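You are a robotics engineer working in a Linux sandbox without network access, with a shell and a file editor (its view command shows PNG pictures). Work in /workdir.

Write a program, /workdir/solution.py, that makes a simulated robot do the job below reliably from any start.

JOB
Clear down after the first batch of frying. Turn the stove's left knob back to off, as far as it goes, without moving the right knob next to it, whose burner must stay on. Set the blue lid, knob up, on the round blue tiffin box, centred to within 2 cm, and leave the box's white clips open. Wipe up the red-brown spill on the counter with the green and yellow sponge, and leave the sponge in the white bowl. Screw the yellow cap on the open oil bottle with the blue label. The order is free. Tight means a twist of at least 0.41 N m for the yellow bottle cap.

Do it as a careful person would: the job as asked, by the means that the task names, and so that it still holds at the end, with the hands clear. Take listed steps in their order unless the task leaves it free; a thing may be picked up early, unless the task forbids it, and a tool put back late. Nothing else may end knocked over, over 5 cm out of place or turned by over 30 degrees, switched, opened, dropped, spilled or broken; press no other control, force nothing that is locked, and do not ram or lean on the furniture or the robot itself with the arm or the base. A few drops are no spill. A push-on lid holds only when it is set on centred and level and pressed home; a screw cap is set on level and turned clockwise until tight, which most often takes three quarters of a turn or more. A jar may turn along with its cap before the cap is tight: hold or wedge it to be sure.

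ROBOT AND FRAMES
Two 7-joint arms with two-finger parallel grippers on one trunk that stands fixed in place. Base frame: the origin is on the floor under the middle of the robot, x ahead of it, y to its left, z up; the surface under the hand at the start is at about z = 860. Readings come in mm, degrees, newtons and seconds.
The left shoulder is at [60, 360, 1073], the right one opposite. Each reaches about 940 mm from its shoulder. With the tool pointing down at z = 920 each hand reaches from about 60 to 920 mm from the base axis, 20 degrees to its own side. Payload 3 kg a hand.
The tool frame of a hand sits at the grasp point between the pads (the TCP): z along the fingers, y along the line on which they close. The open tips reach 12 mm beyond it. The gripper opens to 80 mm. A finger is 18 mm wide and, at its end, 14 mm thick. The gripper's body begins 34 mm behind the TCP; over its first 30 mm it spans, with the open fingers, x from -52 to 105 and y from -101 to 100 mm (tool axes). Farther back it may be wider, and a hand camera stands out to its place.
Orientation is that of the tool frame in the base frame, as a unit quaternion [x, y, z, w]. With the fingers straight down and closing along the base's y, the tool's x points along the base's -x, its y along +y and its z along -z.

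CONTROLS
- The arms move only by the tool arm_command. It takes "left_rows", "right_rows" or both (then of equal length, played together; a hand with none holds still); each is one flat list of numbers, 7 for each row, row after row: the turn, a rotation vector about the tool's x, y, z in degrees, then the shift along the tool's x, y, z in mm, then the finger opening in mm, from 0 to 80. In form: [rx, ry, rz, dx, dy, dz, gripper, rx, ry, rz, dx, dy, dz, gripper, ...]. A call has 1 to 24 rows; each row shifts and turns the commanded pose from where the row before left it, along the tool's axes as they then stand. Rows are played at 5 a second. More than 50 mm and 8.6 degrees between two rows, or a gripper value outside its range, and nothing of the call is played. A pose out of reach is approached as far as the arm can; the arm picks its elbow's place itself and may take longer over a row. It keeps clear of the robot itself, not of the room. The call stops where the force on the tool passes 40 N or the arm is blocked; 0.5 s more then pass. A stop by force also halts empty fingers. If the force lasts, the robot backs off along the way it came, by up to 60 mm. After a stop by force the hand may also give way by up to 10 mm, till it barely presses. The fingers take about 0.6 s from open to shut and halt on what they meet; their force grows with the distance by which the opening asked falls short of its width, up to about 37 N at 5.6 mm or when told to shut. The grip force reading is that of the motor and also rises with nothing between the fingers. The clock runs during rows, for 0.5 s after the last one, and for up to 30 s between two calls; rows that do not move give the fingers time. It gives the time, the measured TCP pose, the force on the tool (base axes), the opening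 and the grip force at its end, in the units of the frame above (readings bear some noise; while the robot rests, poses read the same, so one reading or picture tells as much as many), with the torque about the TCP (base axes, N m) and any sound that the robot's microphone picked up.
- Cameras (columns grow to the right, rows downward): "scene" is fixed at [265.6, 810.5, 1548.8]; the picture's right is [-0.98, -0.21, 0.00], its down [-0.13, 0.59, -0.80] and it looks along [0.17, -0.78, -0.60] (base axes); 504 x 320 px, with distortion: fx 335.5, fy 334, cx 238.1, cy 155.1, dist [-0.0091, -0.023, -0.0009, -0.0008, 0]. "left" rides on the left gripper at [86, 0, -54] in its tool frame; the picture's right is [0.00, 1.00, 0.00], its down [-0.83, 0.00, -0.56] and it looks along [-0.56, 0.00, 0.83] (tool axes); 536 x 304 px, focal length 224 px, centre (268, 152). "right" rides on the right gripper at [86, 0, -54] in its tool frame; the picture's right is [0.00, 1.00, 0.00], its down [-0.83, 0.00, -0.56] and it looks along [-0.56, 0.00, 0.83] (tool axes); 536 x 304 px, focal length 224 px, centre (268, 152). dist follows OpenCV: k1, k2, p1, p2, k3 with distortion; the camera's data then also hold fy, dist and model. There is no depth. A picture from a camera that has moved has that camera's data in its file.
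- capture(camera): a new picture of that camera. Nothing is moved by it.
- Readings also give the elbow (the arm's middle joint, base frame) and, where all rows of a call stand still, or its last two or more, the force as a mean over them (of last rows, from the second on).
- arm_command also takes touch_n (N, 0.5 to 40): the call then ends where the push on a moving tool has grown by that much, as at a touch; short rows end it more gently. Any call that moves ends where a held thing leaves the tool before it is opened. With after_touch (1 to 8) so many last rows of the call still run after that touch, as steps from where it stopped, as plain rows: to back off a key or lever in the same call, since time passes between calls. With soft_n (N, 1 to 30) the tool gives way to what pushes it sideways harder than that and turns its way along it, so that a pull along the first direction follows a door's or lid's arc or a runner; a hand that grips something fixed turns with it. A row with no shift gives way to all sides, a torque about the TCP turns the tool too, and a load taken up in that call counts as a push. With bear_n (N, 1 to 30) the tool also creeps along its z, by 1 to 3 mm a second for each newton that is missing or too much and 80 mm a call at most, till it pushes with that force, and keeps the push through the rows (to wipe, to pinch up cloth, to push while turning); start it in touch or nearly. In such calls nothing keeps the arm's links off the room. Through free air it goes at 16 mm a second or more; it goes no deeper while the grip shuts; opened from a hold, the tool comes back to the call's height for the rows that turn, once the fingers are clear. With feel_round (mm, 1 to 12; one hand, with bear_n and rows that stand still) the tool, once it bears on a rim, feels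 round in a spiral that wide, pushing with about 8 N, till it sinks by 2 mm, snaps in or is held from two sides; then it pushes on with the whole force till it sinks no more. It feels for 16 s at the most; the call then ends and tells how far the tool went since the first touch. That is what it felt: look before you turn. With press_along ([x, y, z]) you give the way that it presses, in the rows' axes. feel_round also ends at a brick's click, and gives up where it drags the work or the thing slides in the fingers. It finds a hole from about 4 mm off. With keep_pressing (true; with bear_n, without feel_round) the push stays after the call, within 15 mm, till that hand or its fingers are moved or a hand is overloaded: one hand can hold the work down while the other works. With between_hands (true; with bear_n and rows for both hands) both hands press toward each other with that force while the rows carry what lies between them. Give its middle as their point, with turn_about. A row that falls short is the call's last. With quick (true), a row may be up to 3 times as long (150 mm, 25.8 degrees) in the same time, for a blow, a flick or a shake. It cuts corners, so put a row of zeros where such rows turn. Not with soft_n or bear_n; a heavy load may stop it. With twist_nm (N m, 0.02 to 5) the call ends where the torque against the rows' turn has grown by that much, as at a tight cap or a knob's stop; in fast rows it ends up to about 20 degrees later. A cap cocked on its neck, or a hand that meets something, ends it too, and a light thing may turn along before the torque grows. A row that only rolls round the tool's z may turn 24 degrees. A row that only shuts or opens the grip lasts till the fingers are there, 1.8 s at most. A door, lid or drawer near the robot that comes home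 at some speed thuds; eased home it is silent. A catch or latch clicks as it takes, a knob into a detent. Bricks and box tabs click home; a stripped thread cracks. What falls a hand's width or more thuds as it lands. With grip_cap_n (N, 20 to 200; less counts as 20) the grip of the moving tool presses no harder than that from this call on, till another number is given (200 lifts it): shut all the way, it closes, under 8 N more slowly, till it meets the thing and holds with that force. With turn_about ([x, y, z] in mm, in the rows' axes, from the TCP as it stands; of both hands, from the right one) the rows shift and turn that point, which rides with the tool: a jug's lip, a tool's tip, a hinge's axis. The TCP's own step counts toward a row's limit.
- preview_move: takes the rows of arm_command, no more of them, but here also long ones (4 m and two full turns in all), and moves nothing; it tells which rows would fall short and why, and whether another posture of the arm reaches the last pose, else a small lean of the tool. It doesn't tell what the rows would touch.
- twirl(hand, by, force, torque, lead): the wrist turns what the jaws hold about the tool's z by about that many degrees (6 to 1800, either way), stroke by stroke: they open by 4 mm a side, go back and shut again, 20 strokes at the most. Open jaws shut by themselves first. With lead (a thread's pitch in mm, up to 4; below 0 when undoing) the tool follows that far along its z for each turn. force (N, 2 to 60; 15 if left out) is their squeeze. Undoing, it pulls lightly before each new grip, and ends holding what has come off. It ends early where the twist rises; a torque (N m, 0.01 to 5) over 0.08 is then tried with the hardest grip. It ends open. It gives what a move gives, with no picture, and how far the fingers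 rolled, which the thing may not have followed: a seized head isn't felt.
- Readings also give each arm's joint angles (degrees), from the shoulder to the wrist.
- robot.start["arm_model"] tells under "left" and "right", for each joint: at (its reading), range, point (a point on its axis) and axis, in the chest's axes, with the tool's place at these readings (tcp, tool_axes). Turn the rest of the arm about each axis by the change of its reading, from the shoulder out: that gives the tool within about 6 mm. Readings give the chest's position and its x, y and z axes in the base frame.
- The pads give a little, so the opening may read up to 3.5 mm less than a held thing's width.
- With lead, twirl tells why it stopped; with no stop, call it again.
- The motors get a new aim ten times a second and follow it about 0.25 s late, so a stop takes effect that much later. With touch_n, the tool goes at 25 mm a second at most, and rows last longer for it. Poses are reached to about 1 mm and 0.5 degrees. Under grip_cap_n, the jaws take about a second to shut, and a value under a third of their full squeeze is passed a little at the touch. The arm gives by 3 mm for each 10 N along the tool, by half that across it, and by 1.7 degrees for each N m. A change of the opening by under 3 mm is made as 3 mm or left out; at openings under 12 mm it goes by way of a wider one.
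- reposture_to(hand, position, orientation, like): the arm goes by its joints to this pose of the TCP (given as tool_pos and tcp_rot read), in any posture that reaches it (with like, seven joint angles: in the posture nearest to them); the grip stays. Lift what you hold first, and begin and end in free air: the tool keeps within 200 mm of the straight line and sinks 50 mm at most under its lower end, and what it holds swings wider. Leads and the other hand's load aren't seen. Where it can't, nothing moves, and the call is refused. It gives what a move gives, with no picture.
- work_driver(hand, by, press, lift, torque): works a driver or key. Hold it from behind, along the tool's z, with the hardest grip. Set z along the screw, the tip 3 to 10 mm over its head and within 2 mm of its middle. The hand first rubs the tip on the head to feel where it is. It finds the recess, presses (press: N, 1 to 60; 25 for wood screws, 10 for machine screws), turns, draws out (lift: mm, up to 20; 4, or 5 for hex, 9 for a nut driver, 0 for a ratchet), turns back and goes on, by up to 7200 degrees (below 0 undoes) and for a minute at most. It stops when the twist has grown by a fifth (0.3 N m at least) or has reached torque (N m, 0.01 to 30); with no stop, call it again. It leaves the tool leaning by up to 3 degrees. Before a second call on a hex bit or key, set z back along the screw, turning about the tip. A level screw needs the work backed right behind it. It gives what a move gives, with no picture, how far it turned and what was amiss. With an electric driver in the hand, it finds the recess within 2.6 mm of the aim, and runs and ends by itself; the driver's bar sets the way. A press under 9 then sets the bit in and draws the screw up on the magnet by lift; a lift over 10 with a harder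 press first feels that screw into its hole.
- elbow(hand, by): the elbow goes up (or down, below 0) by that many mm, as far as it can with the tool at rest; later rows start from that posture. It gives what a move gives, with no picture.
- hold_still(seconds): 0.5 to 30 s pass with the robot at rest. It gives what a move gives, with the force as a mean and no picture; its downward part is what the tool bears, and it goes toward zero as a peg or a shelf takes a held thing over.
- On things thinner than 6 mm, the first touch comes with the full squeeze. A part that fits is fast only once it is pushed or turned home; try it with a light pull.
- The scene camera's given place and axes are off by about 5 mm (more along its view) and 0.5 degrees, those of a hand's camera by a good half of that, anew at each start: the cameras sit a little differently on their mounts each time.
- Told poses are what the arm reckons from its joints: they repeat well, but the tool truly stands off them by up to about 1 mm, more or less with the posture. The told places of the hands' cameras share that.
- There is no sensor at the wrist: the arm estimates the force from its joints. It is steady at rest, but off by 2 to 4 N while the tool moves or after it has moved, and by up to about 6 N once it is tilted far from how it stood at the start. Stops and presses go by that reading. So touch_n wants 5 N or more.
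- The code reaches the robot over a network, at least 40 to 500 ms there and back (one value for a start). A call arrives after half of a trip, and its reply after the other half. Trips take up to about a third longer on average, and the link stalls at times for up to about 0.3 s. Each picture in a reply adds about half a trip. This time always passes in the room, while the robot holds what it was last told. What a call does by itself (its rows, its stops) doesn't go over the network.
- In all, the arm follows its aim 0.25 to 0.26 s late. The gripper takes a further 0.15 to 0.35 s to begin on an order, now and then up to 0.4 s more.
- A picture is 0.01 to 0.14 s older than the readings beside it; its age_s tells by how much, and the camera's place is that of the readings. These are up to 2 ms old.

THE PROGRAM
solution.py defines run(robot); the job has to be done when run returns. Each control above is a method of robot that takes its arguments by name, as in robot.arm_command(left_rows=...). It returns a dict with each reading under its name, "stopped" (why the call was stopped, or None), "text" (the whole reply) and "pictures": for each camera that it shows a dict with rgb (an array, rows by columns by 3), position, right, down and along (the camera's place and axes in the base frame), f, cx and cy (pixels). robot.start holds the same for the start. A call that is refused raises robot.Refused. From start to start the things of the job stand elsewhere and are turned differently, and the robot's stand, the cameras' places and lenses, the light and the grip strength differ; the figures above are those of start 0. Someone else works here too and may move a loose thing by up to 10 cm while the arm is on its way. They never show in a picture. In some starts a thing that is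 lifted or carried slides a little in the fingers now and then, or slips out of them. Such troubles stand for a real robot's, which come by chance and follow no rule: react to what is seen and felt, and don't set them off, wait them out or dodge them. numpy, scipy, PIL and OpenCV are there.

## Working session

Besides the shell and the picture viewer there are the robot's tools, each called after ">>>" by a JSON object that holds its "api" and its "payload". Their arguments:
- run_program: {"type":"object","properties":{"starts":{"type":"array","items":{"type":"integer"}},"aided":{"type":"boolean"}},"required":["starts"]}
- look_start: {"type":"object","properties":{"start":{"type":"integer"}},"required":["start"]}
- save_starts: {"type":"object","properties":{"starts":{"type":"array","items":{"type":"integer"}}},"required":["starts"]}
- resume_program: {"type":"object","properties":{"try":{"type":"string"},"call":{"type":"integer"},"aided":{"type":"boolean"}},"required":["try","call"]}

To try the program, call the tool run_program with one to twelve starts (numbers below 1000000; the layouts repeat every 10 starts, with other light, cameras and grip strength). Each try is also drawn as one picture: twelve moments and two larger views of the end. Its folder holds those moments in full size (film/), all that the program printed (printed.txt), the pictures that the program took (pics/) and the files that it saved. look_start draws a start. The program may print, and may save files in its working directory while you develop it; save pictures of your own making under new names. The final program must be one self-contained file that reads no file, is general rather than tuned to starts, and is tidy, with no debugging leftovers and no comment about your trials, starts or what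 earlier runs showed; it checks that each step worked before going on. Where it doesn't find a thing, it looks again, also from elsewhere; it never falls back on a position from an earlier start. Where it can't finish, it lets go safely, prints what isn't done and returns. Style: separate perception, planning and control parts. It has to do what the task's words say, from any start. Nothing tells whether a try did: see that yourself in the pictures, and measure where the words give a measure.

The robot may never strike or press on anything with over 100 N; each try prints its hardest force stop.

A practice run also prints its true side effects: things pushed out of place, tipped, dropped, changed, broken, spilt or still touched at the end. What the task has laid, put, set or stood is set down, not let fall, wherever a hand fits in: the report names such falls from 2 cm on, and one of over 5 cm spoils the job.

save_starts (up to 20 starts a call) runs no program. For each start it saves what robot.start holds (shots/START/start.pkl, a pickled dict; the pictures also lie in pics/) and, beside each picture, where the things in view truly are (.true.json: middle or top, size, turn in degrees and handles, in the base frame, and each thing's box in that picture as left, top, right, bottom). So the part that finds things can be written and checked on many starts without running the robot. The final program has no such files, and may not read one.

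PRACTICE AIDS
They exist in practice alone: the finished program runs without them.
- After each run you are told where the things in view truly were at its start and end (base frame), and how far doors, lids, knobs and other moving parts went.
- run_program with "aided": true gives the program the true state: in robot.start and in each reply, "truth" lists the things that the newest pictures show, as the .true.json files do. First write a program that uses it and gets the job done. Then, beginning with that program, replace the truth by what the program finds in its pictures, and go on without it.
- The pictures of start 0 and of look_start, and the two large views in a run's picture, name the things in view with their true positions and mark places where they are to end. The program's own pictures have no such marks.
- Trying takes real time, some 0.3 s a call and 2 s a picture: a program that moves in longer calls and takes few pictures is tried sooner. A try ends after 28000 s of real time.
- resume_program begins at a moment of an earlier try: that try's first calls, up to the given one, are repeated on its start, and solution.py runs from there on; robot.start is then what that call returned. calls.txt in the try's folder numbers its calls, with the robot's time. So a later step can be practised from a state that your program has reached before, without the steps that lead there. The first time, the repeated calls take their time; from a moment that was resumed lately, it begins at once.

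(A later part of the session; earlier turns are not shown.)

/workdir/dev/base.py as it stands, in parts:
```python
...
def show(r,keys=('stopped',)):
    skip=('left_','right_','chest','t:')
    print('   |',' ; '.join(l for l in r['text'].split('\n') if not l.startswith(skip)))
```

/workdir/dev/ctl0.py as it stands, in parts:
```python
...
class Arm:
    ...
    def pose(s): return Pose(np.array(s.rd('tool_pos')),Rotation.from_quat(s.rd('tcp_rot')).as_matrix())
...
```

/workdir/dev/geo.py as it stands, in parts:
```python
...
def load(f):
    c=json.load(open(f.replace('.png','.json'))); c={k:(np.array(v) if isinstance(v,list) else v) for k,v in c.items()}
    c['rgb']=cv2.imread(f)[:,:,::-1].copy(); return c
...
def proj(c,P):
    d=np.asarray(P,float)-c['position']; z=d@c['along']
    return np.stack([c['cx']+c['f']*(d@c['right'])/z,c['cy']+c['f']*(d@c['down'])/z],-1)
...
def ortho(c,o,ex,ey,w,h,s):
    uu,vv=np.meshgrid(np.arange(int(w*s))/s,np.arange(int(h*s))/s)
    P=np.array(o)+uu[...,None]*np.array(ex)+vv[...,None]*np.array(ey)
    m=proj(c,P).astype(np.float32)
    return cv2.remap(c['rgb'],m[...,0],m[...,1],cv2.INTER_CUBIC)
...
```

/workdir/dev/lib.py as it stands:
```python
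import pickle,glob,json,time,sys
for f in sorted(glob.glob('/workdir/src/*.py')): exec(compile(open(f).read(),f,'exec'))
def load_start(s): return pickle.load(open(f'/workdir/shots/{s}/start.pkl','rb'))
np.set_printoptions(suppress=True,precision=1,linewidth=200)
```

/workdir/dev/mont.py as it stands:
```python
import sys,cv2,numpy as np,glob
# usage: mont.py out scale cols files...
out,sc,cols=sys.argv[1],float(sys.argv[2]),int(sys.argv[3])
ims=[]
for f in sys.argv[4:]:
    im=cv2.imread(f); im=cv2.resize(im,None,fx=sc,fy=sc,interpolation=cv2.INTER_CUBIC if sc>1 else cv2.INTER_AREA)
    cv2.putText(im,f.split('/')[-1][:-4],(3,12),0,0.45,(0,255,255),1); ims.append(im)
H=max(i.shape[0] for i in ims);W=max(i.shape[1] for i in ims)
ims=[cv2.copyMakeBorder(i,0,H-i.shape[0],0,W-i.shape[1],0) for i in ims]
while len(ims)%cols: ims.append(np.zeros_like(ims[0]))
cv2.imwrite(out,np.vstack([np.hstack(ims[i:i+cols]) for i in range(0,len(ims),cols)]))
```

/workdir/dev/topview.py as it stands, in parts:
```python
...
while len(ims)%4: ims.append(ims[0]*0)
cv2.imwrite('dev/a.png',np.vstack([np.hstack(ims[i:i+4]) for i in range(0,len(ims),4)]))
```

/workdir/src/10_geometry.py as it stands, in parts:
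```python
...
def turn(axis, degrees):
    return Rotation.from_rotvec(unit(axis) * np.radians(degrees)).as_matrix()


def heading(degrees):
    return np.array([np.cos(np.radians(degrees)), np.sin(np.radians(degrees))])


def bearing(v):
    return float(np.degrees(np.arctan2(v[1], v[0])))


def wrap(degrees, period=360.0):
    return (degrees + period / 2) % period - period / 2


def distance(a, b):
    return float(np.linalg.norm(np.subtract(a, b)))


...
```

>>> {"api": "resume_program", "payload": {"try": "runs/013_start2", "call": 22, "aided": true}}

```text
start 2: the program ran to its end; ended at 128 s after 29 calls; force stops 0; side effects: oil bottle is still touched; oil bottle/cap is still touched; sponge was laid on the spill, not wiped over it; picture: runs/015_start2/film.png
truly, at the start (base frame, mm): left stove knob middle [934.0, 105.0, 906.0], turned to 90.0 degrees (shut 0.0, open 170.0); tiffin lid middle [455.0, 273.0, 879.0], turned -45.0 degrees; blue tiffin box middle [762.0, 283.0, 903.0], turned 23.0 degrees; sponge middle [387.0, 59.0, 876.0]; blue oil bottle middle [436.0, -71.0, 961.0], turned 99.0 degrees; right stove knob middle [934.0, 15.0, 906.0], turned to 90.0 degrees (shut 0.0, open 170.0); mustard cup middle [602.0, -301.0, 885.0], turned -90.0 degrees; kadai pan middle [674.0, -140.0, 908.0], turned -90.0 degrees; spice spoon middle [687.0, -381.0, 907.0], turned -110.0 degrees; back tiffin clip middle [675.0, 331.0, 906.0], turned to 100.0 degrees (shut 0.0, open 100.0); coriander cup middle [663.0, -311.0, 885.0], turned -90.0 degrees; cumin cup middle [562.0, -350.0, 885.0], turned -90.0 degrees; chilli cup middle [624.0, -359.0, 885.0], turned -90.0 degrees; red bottle cap middle [754.0, -534.0, 1017.0],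 turned -90.0 degrees; round spice box middle [624.0, -359.0, 890.0], turned -90.0 degrees; turmeric cup middle [685.0, -369.0, 885.0], turned -90.0 degrees
truly, at the end (base frame, mm): left stove knob middle [934.0, 105.0, 906.0], turned to 90.0 degrees (shut 0.0, open 170.0); tiffin lid middle [455.0, 273.0, 879.0], turned -45.0 degrees; blue tiffin box middle [762.0, 283.0, 903.0], turned 23.0 degrees; sponge middle [387.0, 59.0, 876.0]; mixing bowl top [345.0, -338.0, 868.0], turned 9.0 degrees; blue oil bottle middle [437.0, -69.0, 961.0], turned 99.0 degrees; right stove knob middle [934.0, 15.0, 906.0], turned to 90.0 degrees (shut 0.0, open 170.0); yellow bottle cap middle [444.0, -81.0, 1073.0], turned -89.0 degrees; kadai pan middle [674.0, -140.0, 908.0], turned -90.0 degrees; cereal bowl middle [345.0, -338.0, 894.0], turned 9.0 degrees; mustard cup middle [602.0, -301.0, 885.0], turned -90.0 degrees; blue work mat middle [734.0, -83.0, 861.0], turned -90.0 degrees; cumin cup middle [562.0, -350.0, 885.0], turned -90.0 degrees; coriander cup middle [663.0, -311.0, 885.0], turned -90.0 degrees; chilli cup middle [624.0, -359.0, 885.0], turned -90.0 degrees; round spice box middle [624.0, -359.0, 890.0], turned -90.0 degrees
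truly, parts that move: left stove knob turns from 0 (shut) to 170 (open) degrees: 90 at the start, 90 to 90 on the way, 90 at the end; right stove knob turns from 0 (shut) to 170 (open) degrees: 90 at the start, 90 to 90 on the way, 90 at the end; back tiffin clip turns from 0 (shut) to 100 (open) degrees: 100 at the start, 100 to 100 on the way, 100 at the end; front tiffin clip turns from 0 (shut) to 100 (open) degrees: 100 at the start, 100 to 100 on the way, 100 at the end
070.0], 0, [436.0, -71.0, 961.0], 0)
felt [435.5, -71.4, 1066.4] gap 32.0 17.4 F [-0.7, 0.0, -0.1] T [0.13, -0.07, 0.06] the right tool went since the first touch: [-3.5, -0.6, -9.3];stopped in row 4 (right hand): it sank and bears again, or is held from two sides; the commanded pose is now the measured one
([436.0, -71.0, 1061.0], 0, [436.0, -71.0, 961.0], 0)
(0, -2) touch [ 436.8  -73.1 1075.7] [-0.5, -0.2, 0.6] ([437.0, -73.0, 1070.0], 0, [436.0, -71.0, 961.0], 0)
felt [436.5, -71.4, 1066.6] gap 32.0 17.7 F [0.3, 1.1, 0.7] T [0.04, 0.09, 0.1] the right tool went since the first touch: [-0.3, 1.6, -8.8];stopped in row 4 (right hand): it sank and bears again, or is held from two sides; the commanded pose is now the measured one
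([437.0, -71.0, 1061.0], 1, [436.0, -71.0, 961.0], 1)
(-3, 0) touch [ 434.2  -70.8 1066.5] [1.0, 0.4, -0.1] ([435.0, -71.0, 1061.0], 0, [436.0, -70.0, 961.0], 0)
(0, 3.5) touch [ 436.3  -67.6 1076.2] [-0.4, 0.2, 0.8] ([437.0, -67.0, 1071.0], 0, [436.0, -70.0, 961.0], 0)
felt [435.4, -70.6, 1066.5] gap 32.0 17.8 F [0.6, 0.8, 0.1] T [0.07, 0.07, -0.21] the right tool went since the first touch: [-1.2, -3.4, -9.4];stopped in row 4 (right hand): it sank and bears again, or is held from two sides; the commanded pose is now the measured one
([436.0, -70.0, 1061.0], 0, [436.0, -70.0, 961.0], 0)
(3, 3) touch [ 440.1  -67.7 1075.9] [-0.1, 0.6, 0.8] ([441.0, -67.0, 1071.0], 0, [437.0, -70.0, 961.0], 0)
felt [436.1, -69.9, 1066.3] gap 32.0 17.9 F [0.7, 1.4, -1.5] T [0.13, 0.16, -0.2] the right tool went since the first touch: [-4.2, -2.5, -9.4];stopped in row 4 (right hand): it sank and bears again, or is held from two sides; the commanded pose is now the measured one
([437.0, -70.0, 1061.0], 0, [437.0, -70.0, 961.0], 0)
(-4, 4) touch [ 432.7  -66.7 1075.8] [0.2, 0.2, 0.4] ([433.0, -66.0, 1070.0], 0, [437.0, -70.0, 961.0], 0)
felt [436.1, -69.6, 1066.2] gap 32.0 17.2 F [0.6, 2.1, 1.2] T [-0.07, 0.13, 0.04] the right tool went since the first touch: [3.4, -3.0, -9.2];stopped in row 4 (right hand): it sank and bears again, or is held from two sides; the commanded pose is now the measured one
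([437.0, -69.0, 1061.0], 0, [437.0, -69.0, 961.0], 0)
(0, -7) touch [ 436.4  -78.2 1075.8] [0.9, -0.3, 0.5] ([437.0, -78.0, 1070.0], 0, [437.0, -69.0, 961.0], 0)
felt [442.5, -79.6, 1075.6] gap 32.0 17.8 F [-0.2, 2.4, 8.2] T [0.17, 0.18, -0.17] the right tool went since the first touch: [6.0, -1.7, 0.1]
([443.0, -79.0, 1070.0], 0, [437.0, -70.0, 961.0], 0)
```

```bash
cd /workdir && ls runs/00[5-8]*/pics/*left.png | tr '\n' ' '; python - <<'E'
import sys; sys.path.insert(0,'dev')
from geo import *
import glob
fs=['runs/003_start0/pics/002_left.png','runs/003_start0/pics/007_left.png','runs/003_start0/pics/010_left.png','runs/003_start0/pics/012_left.png','runs/014_start2/pics/034_left.png']+sorted(glob.glob('runs/008_start4/pics/*left.png'))[:3]+sorted(glob.glob('runs/008_start4/pics/*left.png'))[-1:]+['shots/%d/pics/000_left.png'%i for i in (1,3,5,7,8,9,12)]
offs={0:0,1:50,2:100,3:100,4:0,5:50,6:100,7:100,8:100,9:100}
import re
ims=[]
for f in fs:
    s=int(re.search(r'(?:start|shots/)(\d+)',f).group(1)); c=load(f)
    im=ortho(c,[944,5+offs[s%10]+60,950],[0,-1,0],[0,0,-1],210,90,2); im=(255*(im/255.)**.6).astype(np.uint8)[:,:,::-1].copy()
    cv2.putText(im,'%d %s'%(s,np.round(c['position']).astype(int)),(3,12),0,0.45,(0,255,255),1); ims.append(im)
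cv2.imwrite('dev/a.png',np.vstack([np.hstack(ims[i:i+4]) for i in range(0,16,4)]))
E
```

```text
runs/005_start2/pics/000_left.png runs/005_start2/pics/004_left.png runs/005_start2/pics/010_left.png runs/005_start2/pics/047_left.png runs/005_start2/pics/049_left.png runs/006_start6/pics/000_left.png runs/006_start6/pics/004_left.png runs/006_start6/pics/006_left.png runs/007_start6/pics/000_left.png runs/007_start6/pics/004_left.png runs/007_start6/pics/006_left.png runs/008_start4/pics/000_left.png runs/008_start4/pics/003_left.png runs/008_start4/pics/005_left.png runs/008_start4/pics/022_left.png runs/008_start4/pics/026_left.png 
```

View /workdir/dev/a.png

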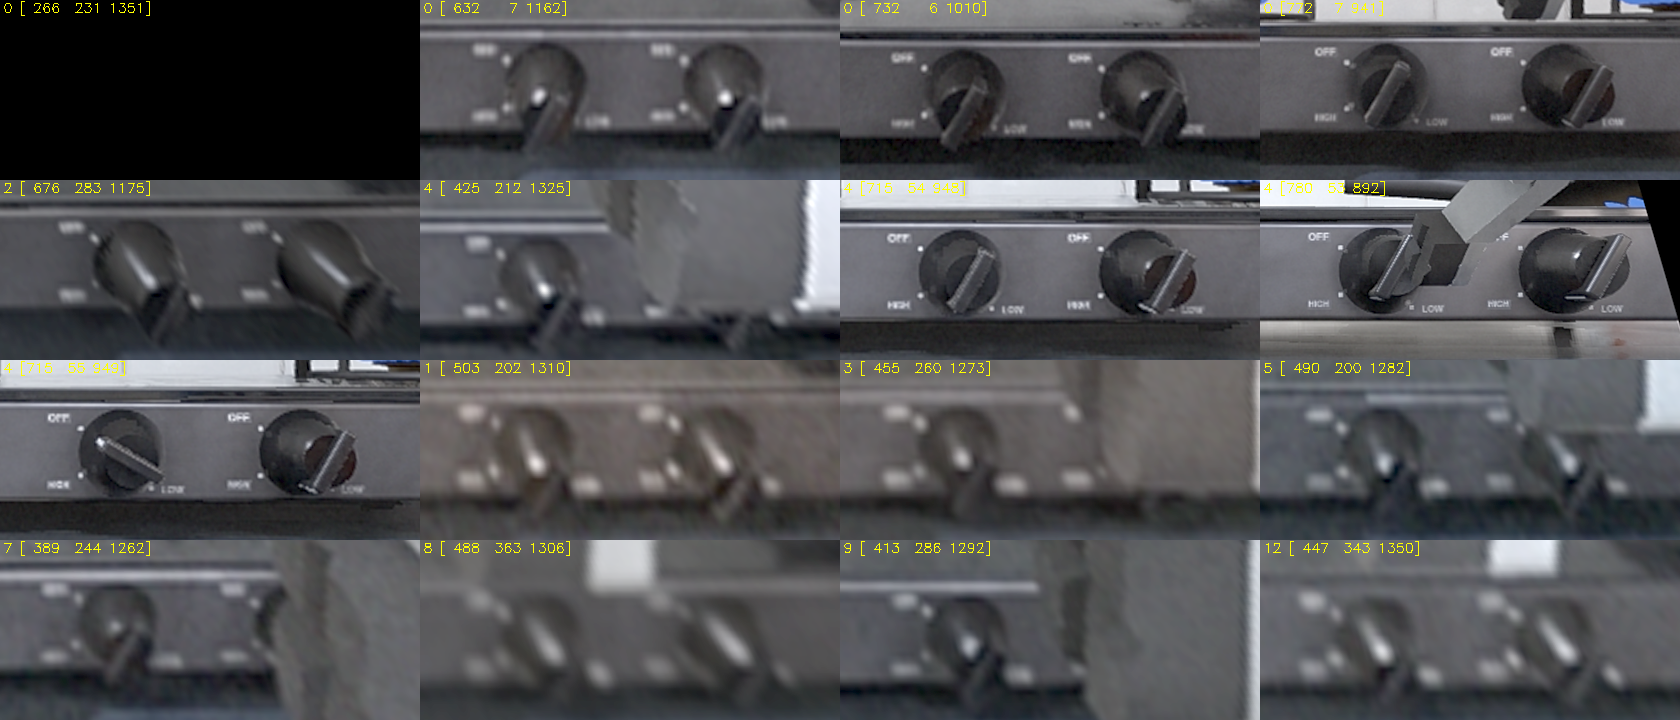

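>>> {"api": "save_starts", "payload": {"starts": [20,21,22,23,24,25,26,27,28,29,30,31,32,33,34,35,36,37,38,39]}}

```text
shots/20: start.pkl, pics/000_scene.true.json, pics/000_right.true.json, pics/000_left.true.json
shots/21: start.pkl, pics/000_scene.true.json, pics/000_right.true.json, pics/000_left.true.json
shots/22: start.pkl, pics/000_scene.true.json, pics/000_right.true.json, pics/000_left.true.json
shots/23: start.pkl, pics/000_scene.true.json, pics/000_right.true.json, pics/000_left.true.json
shots/24: start.pkl, pics/000_scene.true.json, pics/000_right.true.json, pics/000_left.true.json
shots/25: start.pkl, pics/000_scene.true.json, pics/000_right.true.json, pics/000_left.true.json
shots/26: start.pkl, pics/000_scene.true.json, pics/000_right.true.json, pics/000_left.true.json
shots/27: start.pkl, pics/000_scene.true.json, pics/000_right.true.json, pics/000_left.true.json
shots/28: start.pkl, pics/000_scene.true.json, pics/000_right.true.json, pics/000_left.true.json
shots/29: start.pkl, pics/000_scene.true.json, pics/000_right.true.json, pics/000_left.true.json
shots/30: start.pkl, pics/000_scene.true.json, pics/000_right.true.json, pics/000_left.true.json
shots/31: start.pkl, pics/000_scene.true.json, pics/000_right.true.json, pics/000_left.true.json
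shots/32: start.pkl, pics/000_scene.true.json, pics/000_right.true.json, pics/000_left.true.json
shots/33: start.pkl, pics/000_scene.true.json, pics/000_right.true.json, pics/000_left.true.json
shots/34: start.pkl, pics/000_scene.true.json, pics/000_right.true.json, pics/000_left.true.json
shots/35: start.pkl, pics/000_scene.true.json, pics/000_right.true.json, pics/000_left.true.json
shots/36: start.pkl, pics/000_scene.true.json, pics/000_right.true.json, pics/000_left.true.json
shots/37: start.pkl, pics/000_scene.true.json, pics/000_right.true.json, pics/000_left.true.json
shots/38: start.pkl, pics/000_scene.true.json, pics/000_right.true.json, pics/000_left.true.json
shots/39: start.pkl, pics/000_scene.true.json, pics/000_right.true.json, pics/000_left.true.json
```

```bash
cd /workdir && python dev/mont.py dev/a.png 0.6 6 $(for i in 20 21 22 23 24 25 26 27 28 29 30 31 32 33 34 35 36 37; do echo shots/$i/pics/000_left.png shots/$i/pics/000_right.png; done); python -c "
import json;d=json.load(open('/workdir/shots/21/pics/000_right.true.json'));print(str(d)[:600])"
```

```text
{'time_s': 0.0, 'things': [{'name': 'left stove knob', 'centre': [934.0, 55.0, 906.0], 'handles': [[928.0, 55.0, 906.0]], 'moves': 'turns', 'axis': [-1.0, 0.0, 0.0], 'pivot': [944.0, 55.0, 906.0], 'now': 90.0, 'shut_open': [0.0, 170.0], 'box': [408, 197, 429, 217]}, {'name': 'tiffin lid', 'centre': [320.0, 211.0, 879.0], 'size': [140.0, 140.0, 38.0], 'yaw': 171.0, 'tilt': 0, 'foot_top_z': [860.0, 898.0]}, {'name': 'blue tiffin box', 'centre': [570.0, 243.0, 903.0], 'size': [138.0, 138.0, 86.0], 'yaw': 57.0, 'tilt': 0, 'foot_top_z': [860.0, 946.0]}, {'name': 'sponge', 'centre': [318.0, 76.0, 87
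```

View /workdir/dev/a.png

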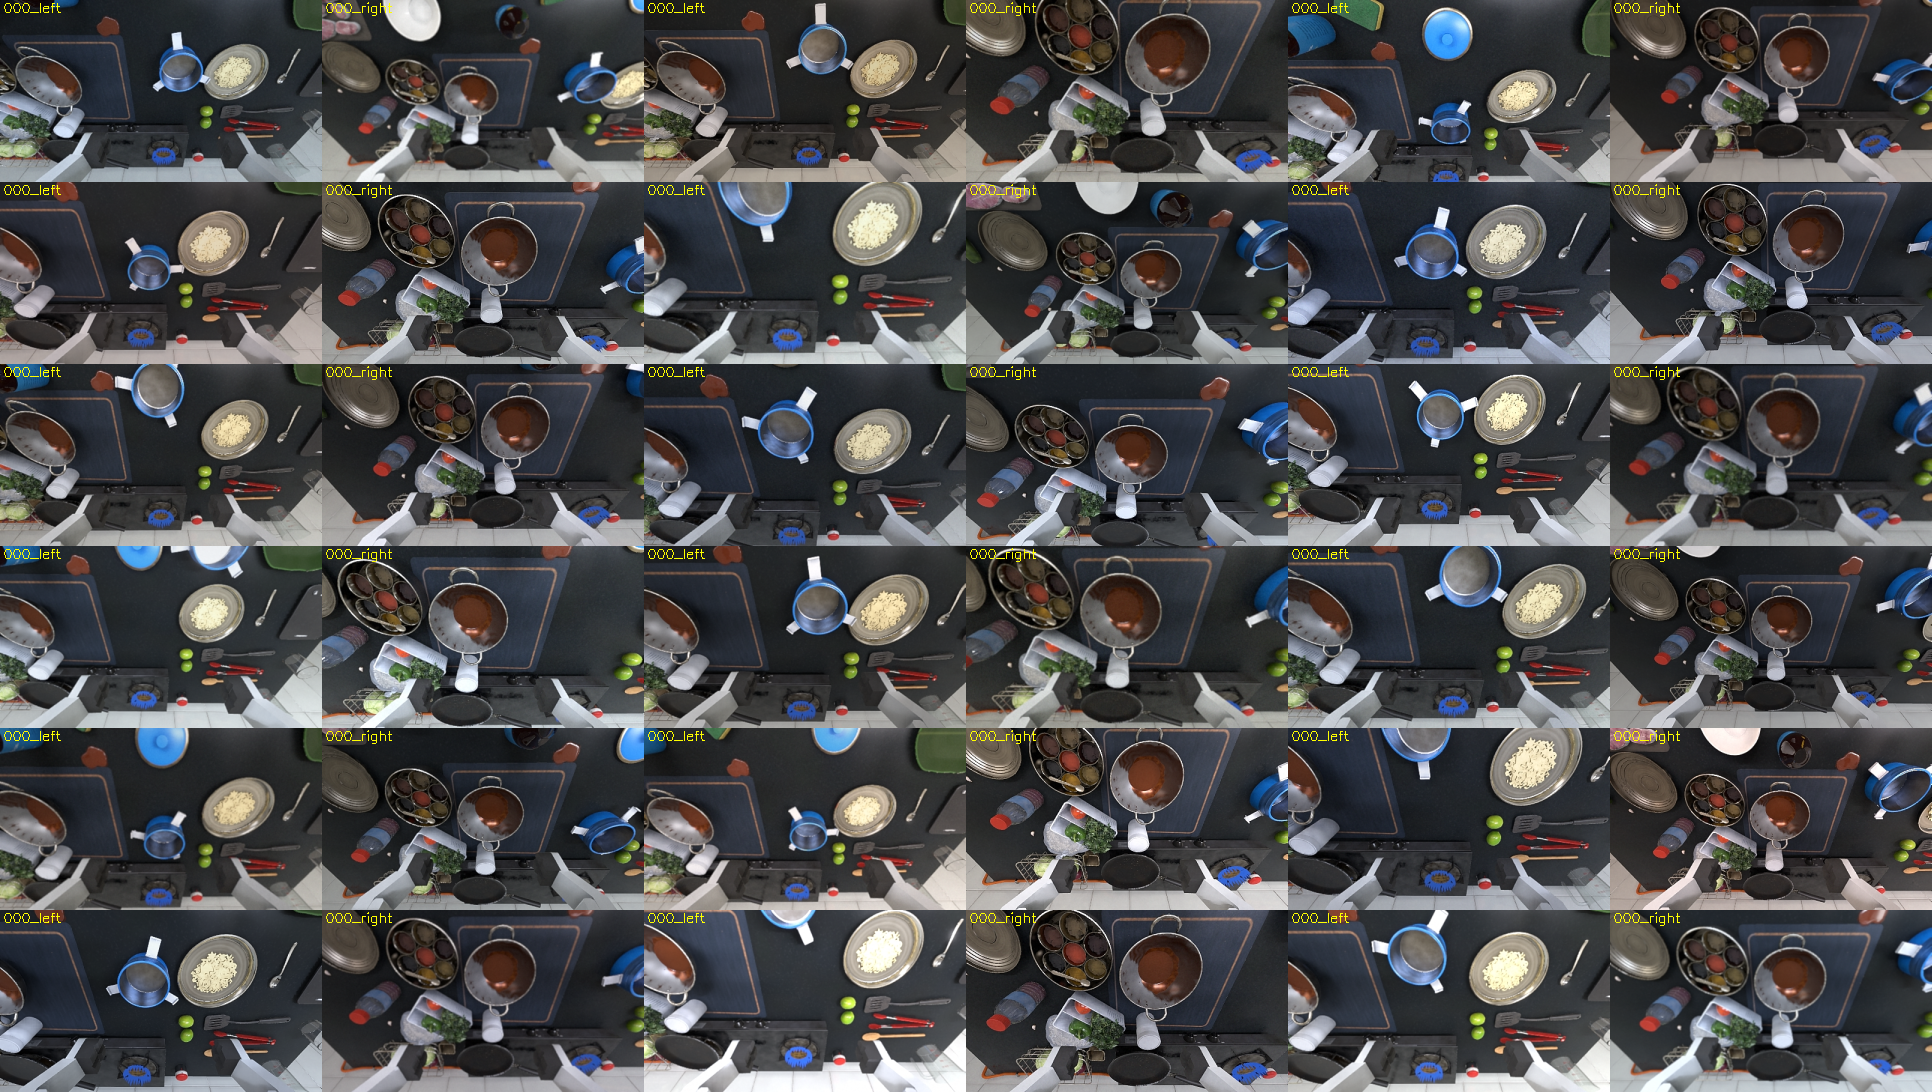

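```bash
cd /workdir && cat > dev/cols.py <<'E'
import sys; sys.path.insert(0,'dev')
from geo import *
import glob,collections
offs={0:0,1:50,2:100,3:100,4:0,5:50,6:100,7:100,8:100,9:100}
S=collections.defaultdict(list)
for s in range(40):
  T={}
  for f in glob.glob(f'shots/{s%10}/pics/*.true.json')+glob.glob(f'shots/{s%10+10}/pics/*.true.json')+glob.glob(f'shots/{s%10+20}/pics/*.true.json'):
    for t in json.load(open(f))['things']: T[t['name']]=t
  for cam in('left','right','scene'):
    c=load(f'shots/{s}/pics/000_{cam}.png'); vis={t['name'] for t in json.load(open(f'shots/{s}/pics/000_{cam}.true.json'))['things']}
    hsv=cv2.cvtColor(c['rgb'].astype(np.float32)/255,cv2.COLOR_RGB2HSV); o=offs[s%10]
    def add(n,P):
        u=np.round(proj(c,np.array(P,float))).astype(int); ok=(u[:,0]>0)&(u[:,0]<hsv.shape[1])&(u[:,1]>0)&(u[:,1]<(215 if cam!='scene' else 320))
        if ok.mean()>.4: S[n+('' if cam!='scene' else ' sc')].append(np.median(hsv[u[ok,1],u[ok,0]],0)*[1,100,255])
    ring=lambda p,r,z,a=np.arange(0,6.28,.2):[[p[0]+r*np.cos(t),p[1]+r*np.sin(t),z] for t in a]
    for n in vis:
        if 'centre' not in T.get(n,{}): continue
        p=T[n]['centre']; a=np.arctan2(c['position'][1]-p[1],c['position'][0]-p[0])+np.linspace(-1,1,9)
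        if n=='tiffin lid': add(n,ring(p,40,872))
        if n=='blue tiffin box' and cam!='scene': add('box rim',ring(p,66,946)); add('box wall',ring(p,64,925,a))
        if n=='blue oil bottle': add('label',ring(p,35,930,a))
        if n=='sponge': add(n,ring(p,15,892))
        if n=='yellow bottle cap': add(n,ring(p,4,877))
        if n=='cereal bowl': add(n,ring(p,55,900))
    if cam!='scene':
        add('spill',ring((494,o-21),12,860)); add('mat',ring((700,o-60),20,861)); add('counter',ring((820,o+70),15,860))
        S['median'].append(np.median(hsv.reshape(-1,3),0)*[1,100,255])
np.set_printoptions(suppress=True,precision=0)
for n in sorted(S):
    a=np.array(S[n]); print(f'{n:22s}{len(a):3d}',*[np.percentile(a[:,i],[0,10,50,90,100]) for i in range(3)])
E
python dev/cols.py
```

```text
box rim                58 [210. 211. 213. 216. 222.] [33. 40. 54. 62. 71.] [ 48. 101. 183. 222. 245.]
box wall               69 [205. 210. 215. 217. 243.] [ 6. 42. 61. 66. 73.] [ 59.  92. 132. 232. 255.]
cereal bowl             4 [  4.   7.  98. 222. 240.] [2. 2. 2. 7. 8.] [205. 215. 245. 253. 253.]
cereal bowl sc         13 [ 16.  21. 195. 224. 250.] [ 3.  3.  6. 11. 13.] [ 41. 109. 162. 195. 202.]
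counter                80 [ 54. 202. 210. 217. 240.] [ 3.  7. 16. 24. 29.] [27. 33. 39. 47. 58.]
label                  25 [162. 206. 207. 209. 339.] [30. 57. 77. 80. 82.] [ 16.  45. 124. 156. 176.]
label sc               40 [203. 204. 207. 209. 210.] [67. 74. 79. 81. 84.] [ 64.  68. 100. 131. 140.]
mat                    80 [215. 216. 219. 222. 228.] [15. 24. 31. 37. 42.] [44. 49. 60. 70. 88.]
median                 80 [ 30. 119. 210. 218. 224.] [ 8.  9. 14. 19. 24.] [43. 52. 59. 70. 82.]
spill                  52 [ 8. 10. 13. 14. 14.] [15. 50. 61. 67. 70.] [ 86.  99. 114. 144. 191.]
sponge                  2 [135. 136. 137. 137. 138.] [40. 40. 41. 42. 42.] [ 85.  88.  98. 108. 110.]
sponge sc              40 [120. 131. 139. 148. 156.] [25. 29. 34. 40. 43.] [ 45.  78.  98. 109. 126.]
tiffin lid             15 [201. 204. 209. 210. 210.] [61. 65. 71. 74. 75.] [200. 232. 249. 255. 255.]
tiffin lid sc          40 [206. 209. 211. 213. 215.] [62. 65. 71. 84. 87.] [205. 218. 244. 255. 255.]
yellow bottle cap sc    3 [ 46.  46.  46. 169. 200.] [18. 24. 51. 70. 75.] [ 33.  65. 193. 227. 235.]
```

```bash
cd /workdir && python - <<'E'
import pickle,numpy as np
from scipy.spatial.transform import Rotation
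fs=[];keys=set();offs=[];ht=[]
for s in range(40):
    st=pickle.load(open(f'shots/{s}/start.pkl','rb'))
    for h in('left','right'):
        p=st['pictures'][h]; keys|=set(p); fs.append(p['f']); R=Rotation.from_quat(st[h+'_tcp_rot']).as_matrix()
        offs.append(np.r_[R.T@(np.array(p['position'])-st[h+'_tool_pos']),p['cx'],p['cy'],p['rgb'].shape[:2]]); ht.append(st[h+'_tool_pos'])
print(keys,min(fs),max(fs)); print(np.min(offs,0),np.max(offs,0)); print(np.min(ht,0),np.max(ht,0)); print(st.keys(), p['rgb'].dtype)
sh=pickle.load(open('runs/014_start2/shots.pkl','rb')); print([(i,x['cam']) for i,x in enumerate(sh)], sh[0]['state'].keys())
E
ls runs/*/shots.pkl
```

```text
{'f', 'right', 'age_s', 'along', 'cx', 'cy', 'position', 'rgb', 'down'} 224.2 224.2
[ 85.29076973  -1.13599738 -55.3        268.         152.
 304.         536.        ] [ 87.6016248   1.        -53.8       268.        152.        304.
 536.       ]
[ 443.6 -326.3 1195.2] [ 665.7  363.2 1302.5]
dict_keys(['stopped', 'text', 't', 'left_tool_pos', 'left_tcp_rot', 'left_wrist_force', 'left_wrist_torque', 'left_finger_gap', 'left_finger_force', 'left_joint angles', 'left_elbow', 'right_tool_pos', 'right_tcp_rot', 'right_wrist_force', 'right_wrist_torque', 'right_finger_gap', 'right_finger_force', 'right_joint angles', 'right_elbow', 'chest position', 'chest axes', 'pictures', 'arm_model']) uint8
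[(0, 'left'), (1, 'left'), (2, 'left'), (3, 'left'), (4, 'left'), (5, 'left'), (6, 'left'), (7, 'left'), (8, 'left'), (9, 'left'), (10, 'left'), (11, 'right'), (12, 'right'), (13, 'right'), (14, 'right'), (15, 'right'), (16, 'right')] dict_keys(['stopped', 't', 'left_tool_pos', 'left_tcp_rot', 'left_wrist_force', 'left_wrist_torque', 'left_finger_gap', 'left_finger_force', 'left_joint angles', 'left_elbow', 'right_tool_pos', 'right_tcp_rot', 'right_wrist_force', 'right_wrist_torque', 'right_finger_gap', 'right_finger_force', 'right_joint angles', 'right_elbow', 'chest position', 'chest axes'])
runs/003_start0/shots.pkl
runs/004_start0/shots.pkl
runs/005_start2/shots.pkl
runs/006_start6/shots.pkl
runs/007_start6/shots.pkl
runs/008_start4/shots.pkl
runs/009_start0/shots.pkl
runs/011_start2/shots.pkl
runs/012_start2/shots.pkl
runs/013_start2/shots.pkl
runs/014_start2/shots.pkl
runs/015_start2/shots.pkl
```

```bash
cd /workdir && cat > src/15_things.py <<'E'
# ======================================================================================
# The things of the job: their shapes, with heights counted from where they stand
# ======================================================================================

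Thing = namedtuple("Thing", "name p yaw")
Shape = namedtuple("Shape", "colour points fill posts")


def rings(*profile):
    """Points on level circles, each given by its radius and height."""
    return np.array([[*(r * heading(a)), h] for r, h in profile for a in range(0, 360, 6)])


def slab(length, width, height, corner):
    """Points of a block with rounded upright edges."""
    inner = np.array([length / 2 - corner, width / 2 - corner])
    return np.array([[*(inner * np.sign(heading(a)) + corner * heading(a)), h]
                     for h in (0, height) for a in np.arange(7.5, 360, 15)])


# The points span the coloured part, of which at least the share "fill" shows that colour.
# The posts (radius, height) are upright cylinders that together enclose the whole thing.
SHAPES = {
    "lid": Shape("blue", rings((62, 11)), 0.8, [(70, 19), (15, 38)]),
    "box": Shape("blue", rings((58, 0), (65, 60), (69, 84), (68, 86)), 0.05, [(69, 86), (112, 56)]),
    "bottle": Shape("blue", rings((35.5, 6), (35.5, 112)), 0.7, [(35.5, 135), (31, 156), (25, 172), (17, 207)]),
    "cap": Shape("yellow", rings((16.5, 0), (16.5, 17)), 0.75, [(17, 17)]),
    "sponge": Shape("sponge", slab(90, 60, 32, 6), 0.75, [(52, 32)]),
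    "bowl": Shape("white", rings((30, 0), (55, 22), (68, 46), (75, 68)), 0.6, [(75, 68)]),
}


def height_of(name):
    return max(height for _, height in SHAPES[name].posts)


def width_of(name):
    return 2 * max(radius for radius, _ in SHAPES[name].posts)


def set_out(points, thing):
    return points @ turn(Z, thing.yaw).T + thing.p


E
cat > src/20_view.py <<'E'
# ======================================================================================
# Perception: one picture
# ======================================================================================

def colour_mask(rgb, colour):
    hue, saturation, value = cv2.split(cv2.cvtColor(rgb.astype(np.float32) / 255, cv2.COLOR_RGB2HSV))
    chroma = saturation * value
    dark = np.percentile(value, 25)

    def hued(low, high, least_saturation, least_chroma):
        return (wrap(hue - (low + high) / 2) ** 2 < ((high - low) / 2) ** 2) \
            & (saturation > least_saturation) & (chroma > least_chroma)

    if colour == "blue":
        return hued(190, 232, 0.52, 0.10) | hued(190, 232, 0.3, 0.2)
    if colour == "yellow":
        return hued(34, 62, 0.5, 0.13)
    if colour == "sponge":
        return hued(34, 66, 0.35, 0.10) | hued(104, 170, 0.25, 0.045)
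    if colour == "brown":
        return hued(-12, 26, 0.33, 0.09)
    if colour == "white":
        return (saturation < 0.24) & (value > min(2.4 * dark, 0.42))
    return (value < 2.4 * dark) & ((saturation < 0.3) | hued(200, 240, 0, 0) & (saturation < 0.52))


def remounted(camera, mount):
    """The camera's true pose: the told one, shifted and turned (degrees) in its own axes."""
    return Pose(camera.p + camera.R @ mount[:3], camera.R @ Rotation.from_rotvec(mount[3:], degrees=True).as_matrix())


def sample(image, pixels):
    return ndimage.map_coordinates(image, [pixels[..., 1], pixels[..., 0]], order=1, cval=0.0)


class View:
    """A picture with its camera. The covers are convex sets of points that hide what lies behind them."""

    def __init__(self, picture, mount, covers=()):
        self.rgb = np.asarray(picture["rgb"], np.uint8)
        self.focal = np.array([picture["f"], picture.get("fy", picture["f"])])
        self.middle = np.array([picture["cx"], picture["cy"]])
        if picture.get("dist") is not None:
            lens = np.vstack([np.c_[np.diag(self.focal), self.middle], Z])
            self.rgb = cv2.undistort(self.rgb, lens, np.array(picture["dist"]))
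        axes = np.column_stack([picture[k] for k in ("right", "down", "along")])
        self.told = Pose(np.array(picture["position"], float), Rotation.from_matrix(axes).as_matrix())
        self.camera = remounted(self.told, mount)
        self.masks = {}
        hidden = np.zeros(self.rgb.shape[:2], bool)
        for cover in covers:
            hidden |= self.silhouette(cover)
        self.open = ndimage.binary_erosion(~hidden, iterations=3).astype(np.float32)

    def project(self, points, camera=None):
        camera = camera or self.camera
        local = (points - camera.p) @ camera.R
        return self.middle + self.focal * local[..., :2] / np.maximum(local[..., 2:], 5.0)

    def on_level(self, pixel, z):
        """The point of that height that the pixel shows; None if its ray does not go down to it."""
        ray = self.camera.R @ np.r_[(pixel - self.middle) / self.focal, 1.0]
        return self.camera.p + ray * (z - self.camera.p[2]) / ray[2] if ray[2] < -0.15 else None

    def silhouette(self, points):
        image = np.zeros(self.rgb.shape[:2], np.uint8)
        hull = cv2.convexHull(np.clip(self.project(points), -4000, 4000).round().astype(np.int32))
        return cv2.fillConvexPoly(image, hull, 1) > 0

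    def mask(self, colour):
        """How much each pixel is of that colour, from 0 to 1."""
        if colour not in self.masks:
            mask = colour_mask(cv2.GaussianBlur(self.rgb, (0, 0), 0.6), colour).astype(np.float32)
            mask = cv2.morphologyEx(mask, cv2.MORPH_CLOSE, np.ones((3, 3)))
            self.masks[colour] = cv2.GaussianBlur(mask, (0, 0), 0.7)
        return self.masks[colour]

    def read(self, image, points):
        """The image's values where the points show, and whether they do show."""
        pixels = self.project(points)
        return sample(image, pixels), sample(self.open, pixels) > 0.99


E
cat > src/22_fit.py <<'E'
# ======================================================================================
# Perception: things, found by laying their outlines on the edges of their colours
# ======================================================================================

Edges = namedtuple("Edges", "points pixels normals shown")
Sighting = namedtuple("Sighting", "thing support view edges")
OUTLINE_POINTS = 96


def outline(view, thing):
    """Points of the thing, in its own axes, evenly spread round the edge of its coloured part."""
    points = SHAPES[thing.name].points
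    if thing.name == "bottle":
        toward = view.camera.p[:2] - thing.p[:2]
        radius, (low, high) = points[0, 0], points[[0, -1], 2]
        half = np.degrees(np.arccos(min(1.0, radius / np.linalg.norm(toward))))
        arc = bearing(toward) - thing.yaw + np.linspace(-half, half, 25)
        loop = np.array([[*(radius * heading(a)), h] for h, way in ((low, arc), (high, arc[::-1])) for a in way])
    else:
        loop = points[cv2.convexHull(view.project(set_out(points, thing)).astype(np.float32), returnPoints=False)[:, 0]]
    if cv2.contourArea(view.project(set_out(loop, thing)).astype(np.float32), oriented=True) < 0:
        loop = loop[::-1]
    loop = np.vstack([loop, loop[:1]])
    length = np.r_[0, np.cumsum(np.linalg.norm(np.diff(view.project(set_out(loop, thing)), axis=0), axis=1))]
    steps = np.linspace(0, length[-1], OUTLINE_POINTS, endpoint=False)
    return np.column_stack([np.interp(steps, length, column) for column in loop.T])


def nearest_edges(view, thing, reach):
    """For each point of the outline that shows, the nearest place within reach where the colour ends."""
    points = outline(view, thing)
    pixels = view.project(set_out(points, thing))
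    along = np.roll(pixels, -1, 0) - np.roll(pixels, 1, 0)
    normals = np.c_[along[:, 1], -along[:, 0]] / (np.linalg.norm(along, axis=1)[:, None] + 1e-9)
    offsets = np.arange(-np.ceil(reach), np.ceil(reach) + 1)
    probes = pixels[:, None] + offsets[:, None] * normals[:, None]
    level, shows = sample(view.mask(SHAPES[thing.name].colour), probes) - 0.5, sample(view.open, probes) > 0.99
    ends = (level[:, :-1] > 0) & (level[:, 1:] <= 0) & shows[:, :-1] & shows[:, 1:]
    where = np.where(ends, offsets[:-1] + level[:, :-1] / np.maximum(level[:, :-1] - level[:, 1:], 1e-6), np.inf)
    where = where[np.arange(len(where)), np.abs(where).argmin(1)]
    found = np.isfinite(where)
    return Edges(points[found], pixels[found] + where[found, None] * normals[found], normals[found],
                 int((found | shows[:, len(offsets) // 2]).sum()))


def misses(view, thing, edges, camera=None):
    """How far, in pixels, each edge lies outside the thing's outline."""
    return ((edges.pixels - view.project(set_out(edges.points, thing), camera)) * edges.normals).sum(1)


def apparent_radius(view, thing):
    return np.sqrt(cv2.contourArea(view.project(set_out(outline(view, thing), thing)).astype(np.float32)) / np.pi)


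def fit(view, thing, any_height=False, least_shown=0.45):
    """Moves a guess until its outline lies on the edges in the picture; None if it does not fit."""
    free = np.eye(4)[[True, True, any_height, thing.name == "sponge"]]

    def moved(step):
        return Thing(thing.name, thing.p + (step @ free)[:3], thing.yaw + (step @ free)[3])

    size = apparent_radius(view, thing)
    if not 3 < size < 400:
        return None
    for share in (0.5, 0.3, 0.15, 0.06):
        reach = max(3.0, share * size)
        edges = nearest_edges(view, thing, reach)
        if len(edges.points) < 16:
            return None
        thing = moved(least_squares(lambda step: np.r_[misses(view, moved(step), edges), 0.01 * step],
                                    np.zeros(len(free)), loss="cauchy", f_scale=reach / 3, ftol=1e-4).x)
    close = np.abs(misses(view, thing, edges)) < 1.3 + 0.025 * size
    inside = np.zeros(view.open.shape, np.uint8)
    cv2.fillPoly(inside, [view.project(set_out(outline(view, thing), thing)).round().astype(np.int32)], 1)
    shape = SHAPES[thing.name]
    fill = (view.mask(shape.colour) * inside * view.open).sum() / ((inside * view.open).sum() + 1)
    if edges.shown < least_shown * OUTLINE_POINTS or close.sum() < 0.65 * edges.shown or fill < shape.fill:
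        return None
    return Sighting(thing, close.sum() / OUTLINE_POINTS, view, edges)


def guesses(view, name, z):
    """Where a thing standing at that height might be, from the patches of its colour."""
    shape = SHAPES[name]
    count, _, boxes, _ = cv2.connectedComponentsWithStats((view.mask(shape.colour) * view.open > 0.5).astype(np.uint8))
    for left, top, width, height, area in boxes[1:count]:
        middle = view.on_level(np.array([left + width / 2, top + height / 2]), z + shape.points[:, 2].mean())
        if middle is None or area < 30:
            continue
        guess = Thing(name, at(middle, z), 0.0)
        if 0.5 < max(width, height) / 2 / (apparent_radius(view, guess) + 1e-6) < 2.6:
            yield from (guess._replace(yaw=yaw) for yaw in ((0, 45, 90, 135) if name == "sponge" else (0,)))


def find(views, name, z, expected=None, **options):
    """The best sighting of a thing that stands at height z. One that is expected is sought near its place only."""
    sightings = []
    for view in views:
        for guess in itertools.chain(guesses(view, name, z), [expected] if expected else []):
            if not expected or distance(guess.p[:2], expected.p[:2]) < 220:
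                sightings.append(fit(view, guess, **options))
    return max(filter(None, sightings), key=lambda sighting: sighting.support, default=None)


def calibrate(sightings, counter):
    """A camera's error on its mount, and the counter's height, from sightings of one thing from several sides.

    The third value is the misfit in pixels, which is large if the thing was moved meanwhile."""
    first = sightings[0].thing

    def residuals(v):
        thing = first._replace(p=first.p + v[6:9])
        return [misses(s.view, thing, s.edges, remounted(s.view.told, v[:6])) - v[9] for s in sightings]

    def cost(v):
        return np.concatenate([*residuals(v), v[:3] / 0.8, v[3:6] / 0.07, [(first.p[2] + v[8] - counter) / 3, v[9]]])

    v = least_squares(cost, np.zeros(10), loss="soft_l1", f_scale=2.0).x
    return v[:6], first.p[2] + v[8], max(np.median(np.abs(r)) for r in residuals(v))


E
cat > dev/data.py <<'E'
exec(open('/workdir/dev/lib.py').read())
NAMES={'lid':'tiffin lid','box':'blue tiffin box','bottle':'blue oil bottle','cap':'yellow bottle cap','sponge':'sponge','bowl':'cereal bowl'}
def truth_thing(name,truth):
    for t in truth or []:
        if t['name']==NAMES[name] and 'centre' in t:
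            c=np.array(t['centre'])
            if name=='sponge':
                k=np.array(t['corners'])[:,:2]; e,f=k[1]-k[0],k[2]-k[1]
                return Thing(name,at(c,c[2]-16),bearing(e if np.linalg.norm(e)>np.linalg.norm(f) else f))
            return Thing(name,at(c,t['foot_top_z'][0]),0.)
def fingers(pose,gap):
    one=np.array([[x,gap/2+y,z] for x in(-10,10) for y,z in((0,13),(15,13),(0,-12),(30,-34),(5,-34))])
    return [c@pose.R.T+pose.p for c in (one,one*[1,-1,1])]
def shot_view(sh,mount=np.zeros(6)):
    st,h=sh['state'],sh['cam']; pose=Pose(np.array(st[h+'_tool_pos']),Rotation.from_quat(st[h+'_tcp_rot']).as_matrix())
    return View(sh['pic'],mount,fingers(pose,st[h+'_finger_gap']))
def draw(view,things,col=(255,0,255),s=1):
    im=cv2.resize((255*(view.rgb/255.)**.75).astype(np.uint8),None,fx=s,fy=s,interpolation=cv2.INTER_CUBIC)
    e=cv2.resize(view.open,None,fx=s,fy=s); im[(e<.5)&ndimage.binary_dilation(e>.5)]=(255,0,0)
    for t in things:
        for u in view.project(set_out(outline(view,t),t)): 
            u=((u+.5)*s-.5).round().astype(int)
            if 0<=u[0]<im.shape[1] and 0<=u[1]<im.shape[0]: im[u[1]:u[1]+2,u[0]:u[0]+2]=col
    return im
def montage(ims,cols,out='dev/a.png'):
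    ims=list(ims)
    while len(ims)%cols: ims.append(ims[0]*0)
    cv2.imwrite(out,np.vstack([np.hstack(ims[i:i+cols]) for i in range(0,len(ims),cols)])[:,:,::-1])
E
cat > dev/t2.py <<'E'
exec(open('/workdir/dev/data.py').read())
ims=[]
for run,idx in (('003_start0',(0,1)),('014_start2',(0,3,5,10,12,16)),('013_start2',(0,1,4,5))):
    S=[s for s in pickle.load(open(f'runs/{run}/shots.pkl','rb'))]
    for i in idx:
        sh=S[i]
        if 'state' not in sh or sh['cam']=='scene': continue
        if 'left_tool_pos' not in sh['state']: continue
        v=shot_view(sh); t0=time.time(); F=[find([v],n,860.) for n in SHAPES]; o=[]
        for n,f in zip(SHAPES,F):
            T=truth_thing(n,sh['truth'])
            if f: o.append(f"{n} {f.support:.2f} {(f.thing.p-T.p)[:2] if T else f.thing.p}")
            elif T: o.append(f'({n})')
        print(run,i,'%.1fs'%(time.time()-t0),*o); ims.append(draw(v,[f.thing for f in F if f]))
montage(ims,3)
E
python dev/t2.py
```

```text
003_start0 0 0.3s lid 0.94 [ 0.7 -3.6] (box) bottle 0.70 [ 1.9 -1.5] cap 0.88 [-1.5 -1. ] (sponge) (bowl)
003_start0 1 0.3s lid 0.71 [  1.7 -12.9] box 0.43 [ -9.2 -14.8] (bottle) cap 0.96 [ 0.5 -7.1] sponge 1.00 [ 3.8 -8. ] bowl 1.00 [-0.9 -6.7]
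014_start2 0 0.2s lid 0.67 [-2.7 -4.5] (box) (bottle) (cap) sponge 0.39 [  2.4 -10.2]
014_start2 3 0.1s lid 0.49 [292.5   2.2] (box) (bottle) (cap) (sponge)
014_start2 5 0.0s (lid) (box) (bottle) (cap) (sponge)
014_start2 10 0.2s (lid) box 0.93 [ 6.8 -5.7] (bottle) (sponge)
014_start2 12 0.2s (lid) (box) (bottle) (sponge) bowl 0.55 [-1.1 -1.5]
014_start2 16 0.3s (lid) (box) bottle 0.45 [-0.7  3. ] (sponge) bowl 0.78 [-4.1 -0.2]
013_start2 0 0.3s lid 0.93 [-0.7  4.6] box 0.35 [-4.4  6.9] (bottle) (cap) (sponge) bowl 0.58 [-0.8 -5.8]
013_start2 1 0.1s (lid) (box) bottle 0.41 [-0.5 -2.7] (cap) (sponge) (bowl)
013_start2 4 0.2s (lid) (box) (bottle) (cap) (sponge) (bowl)
013_start2 5 0.1s (lid) (box) (bottle) (cap) (sponge) (bowl)
```

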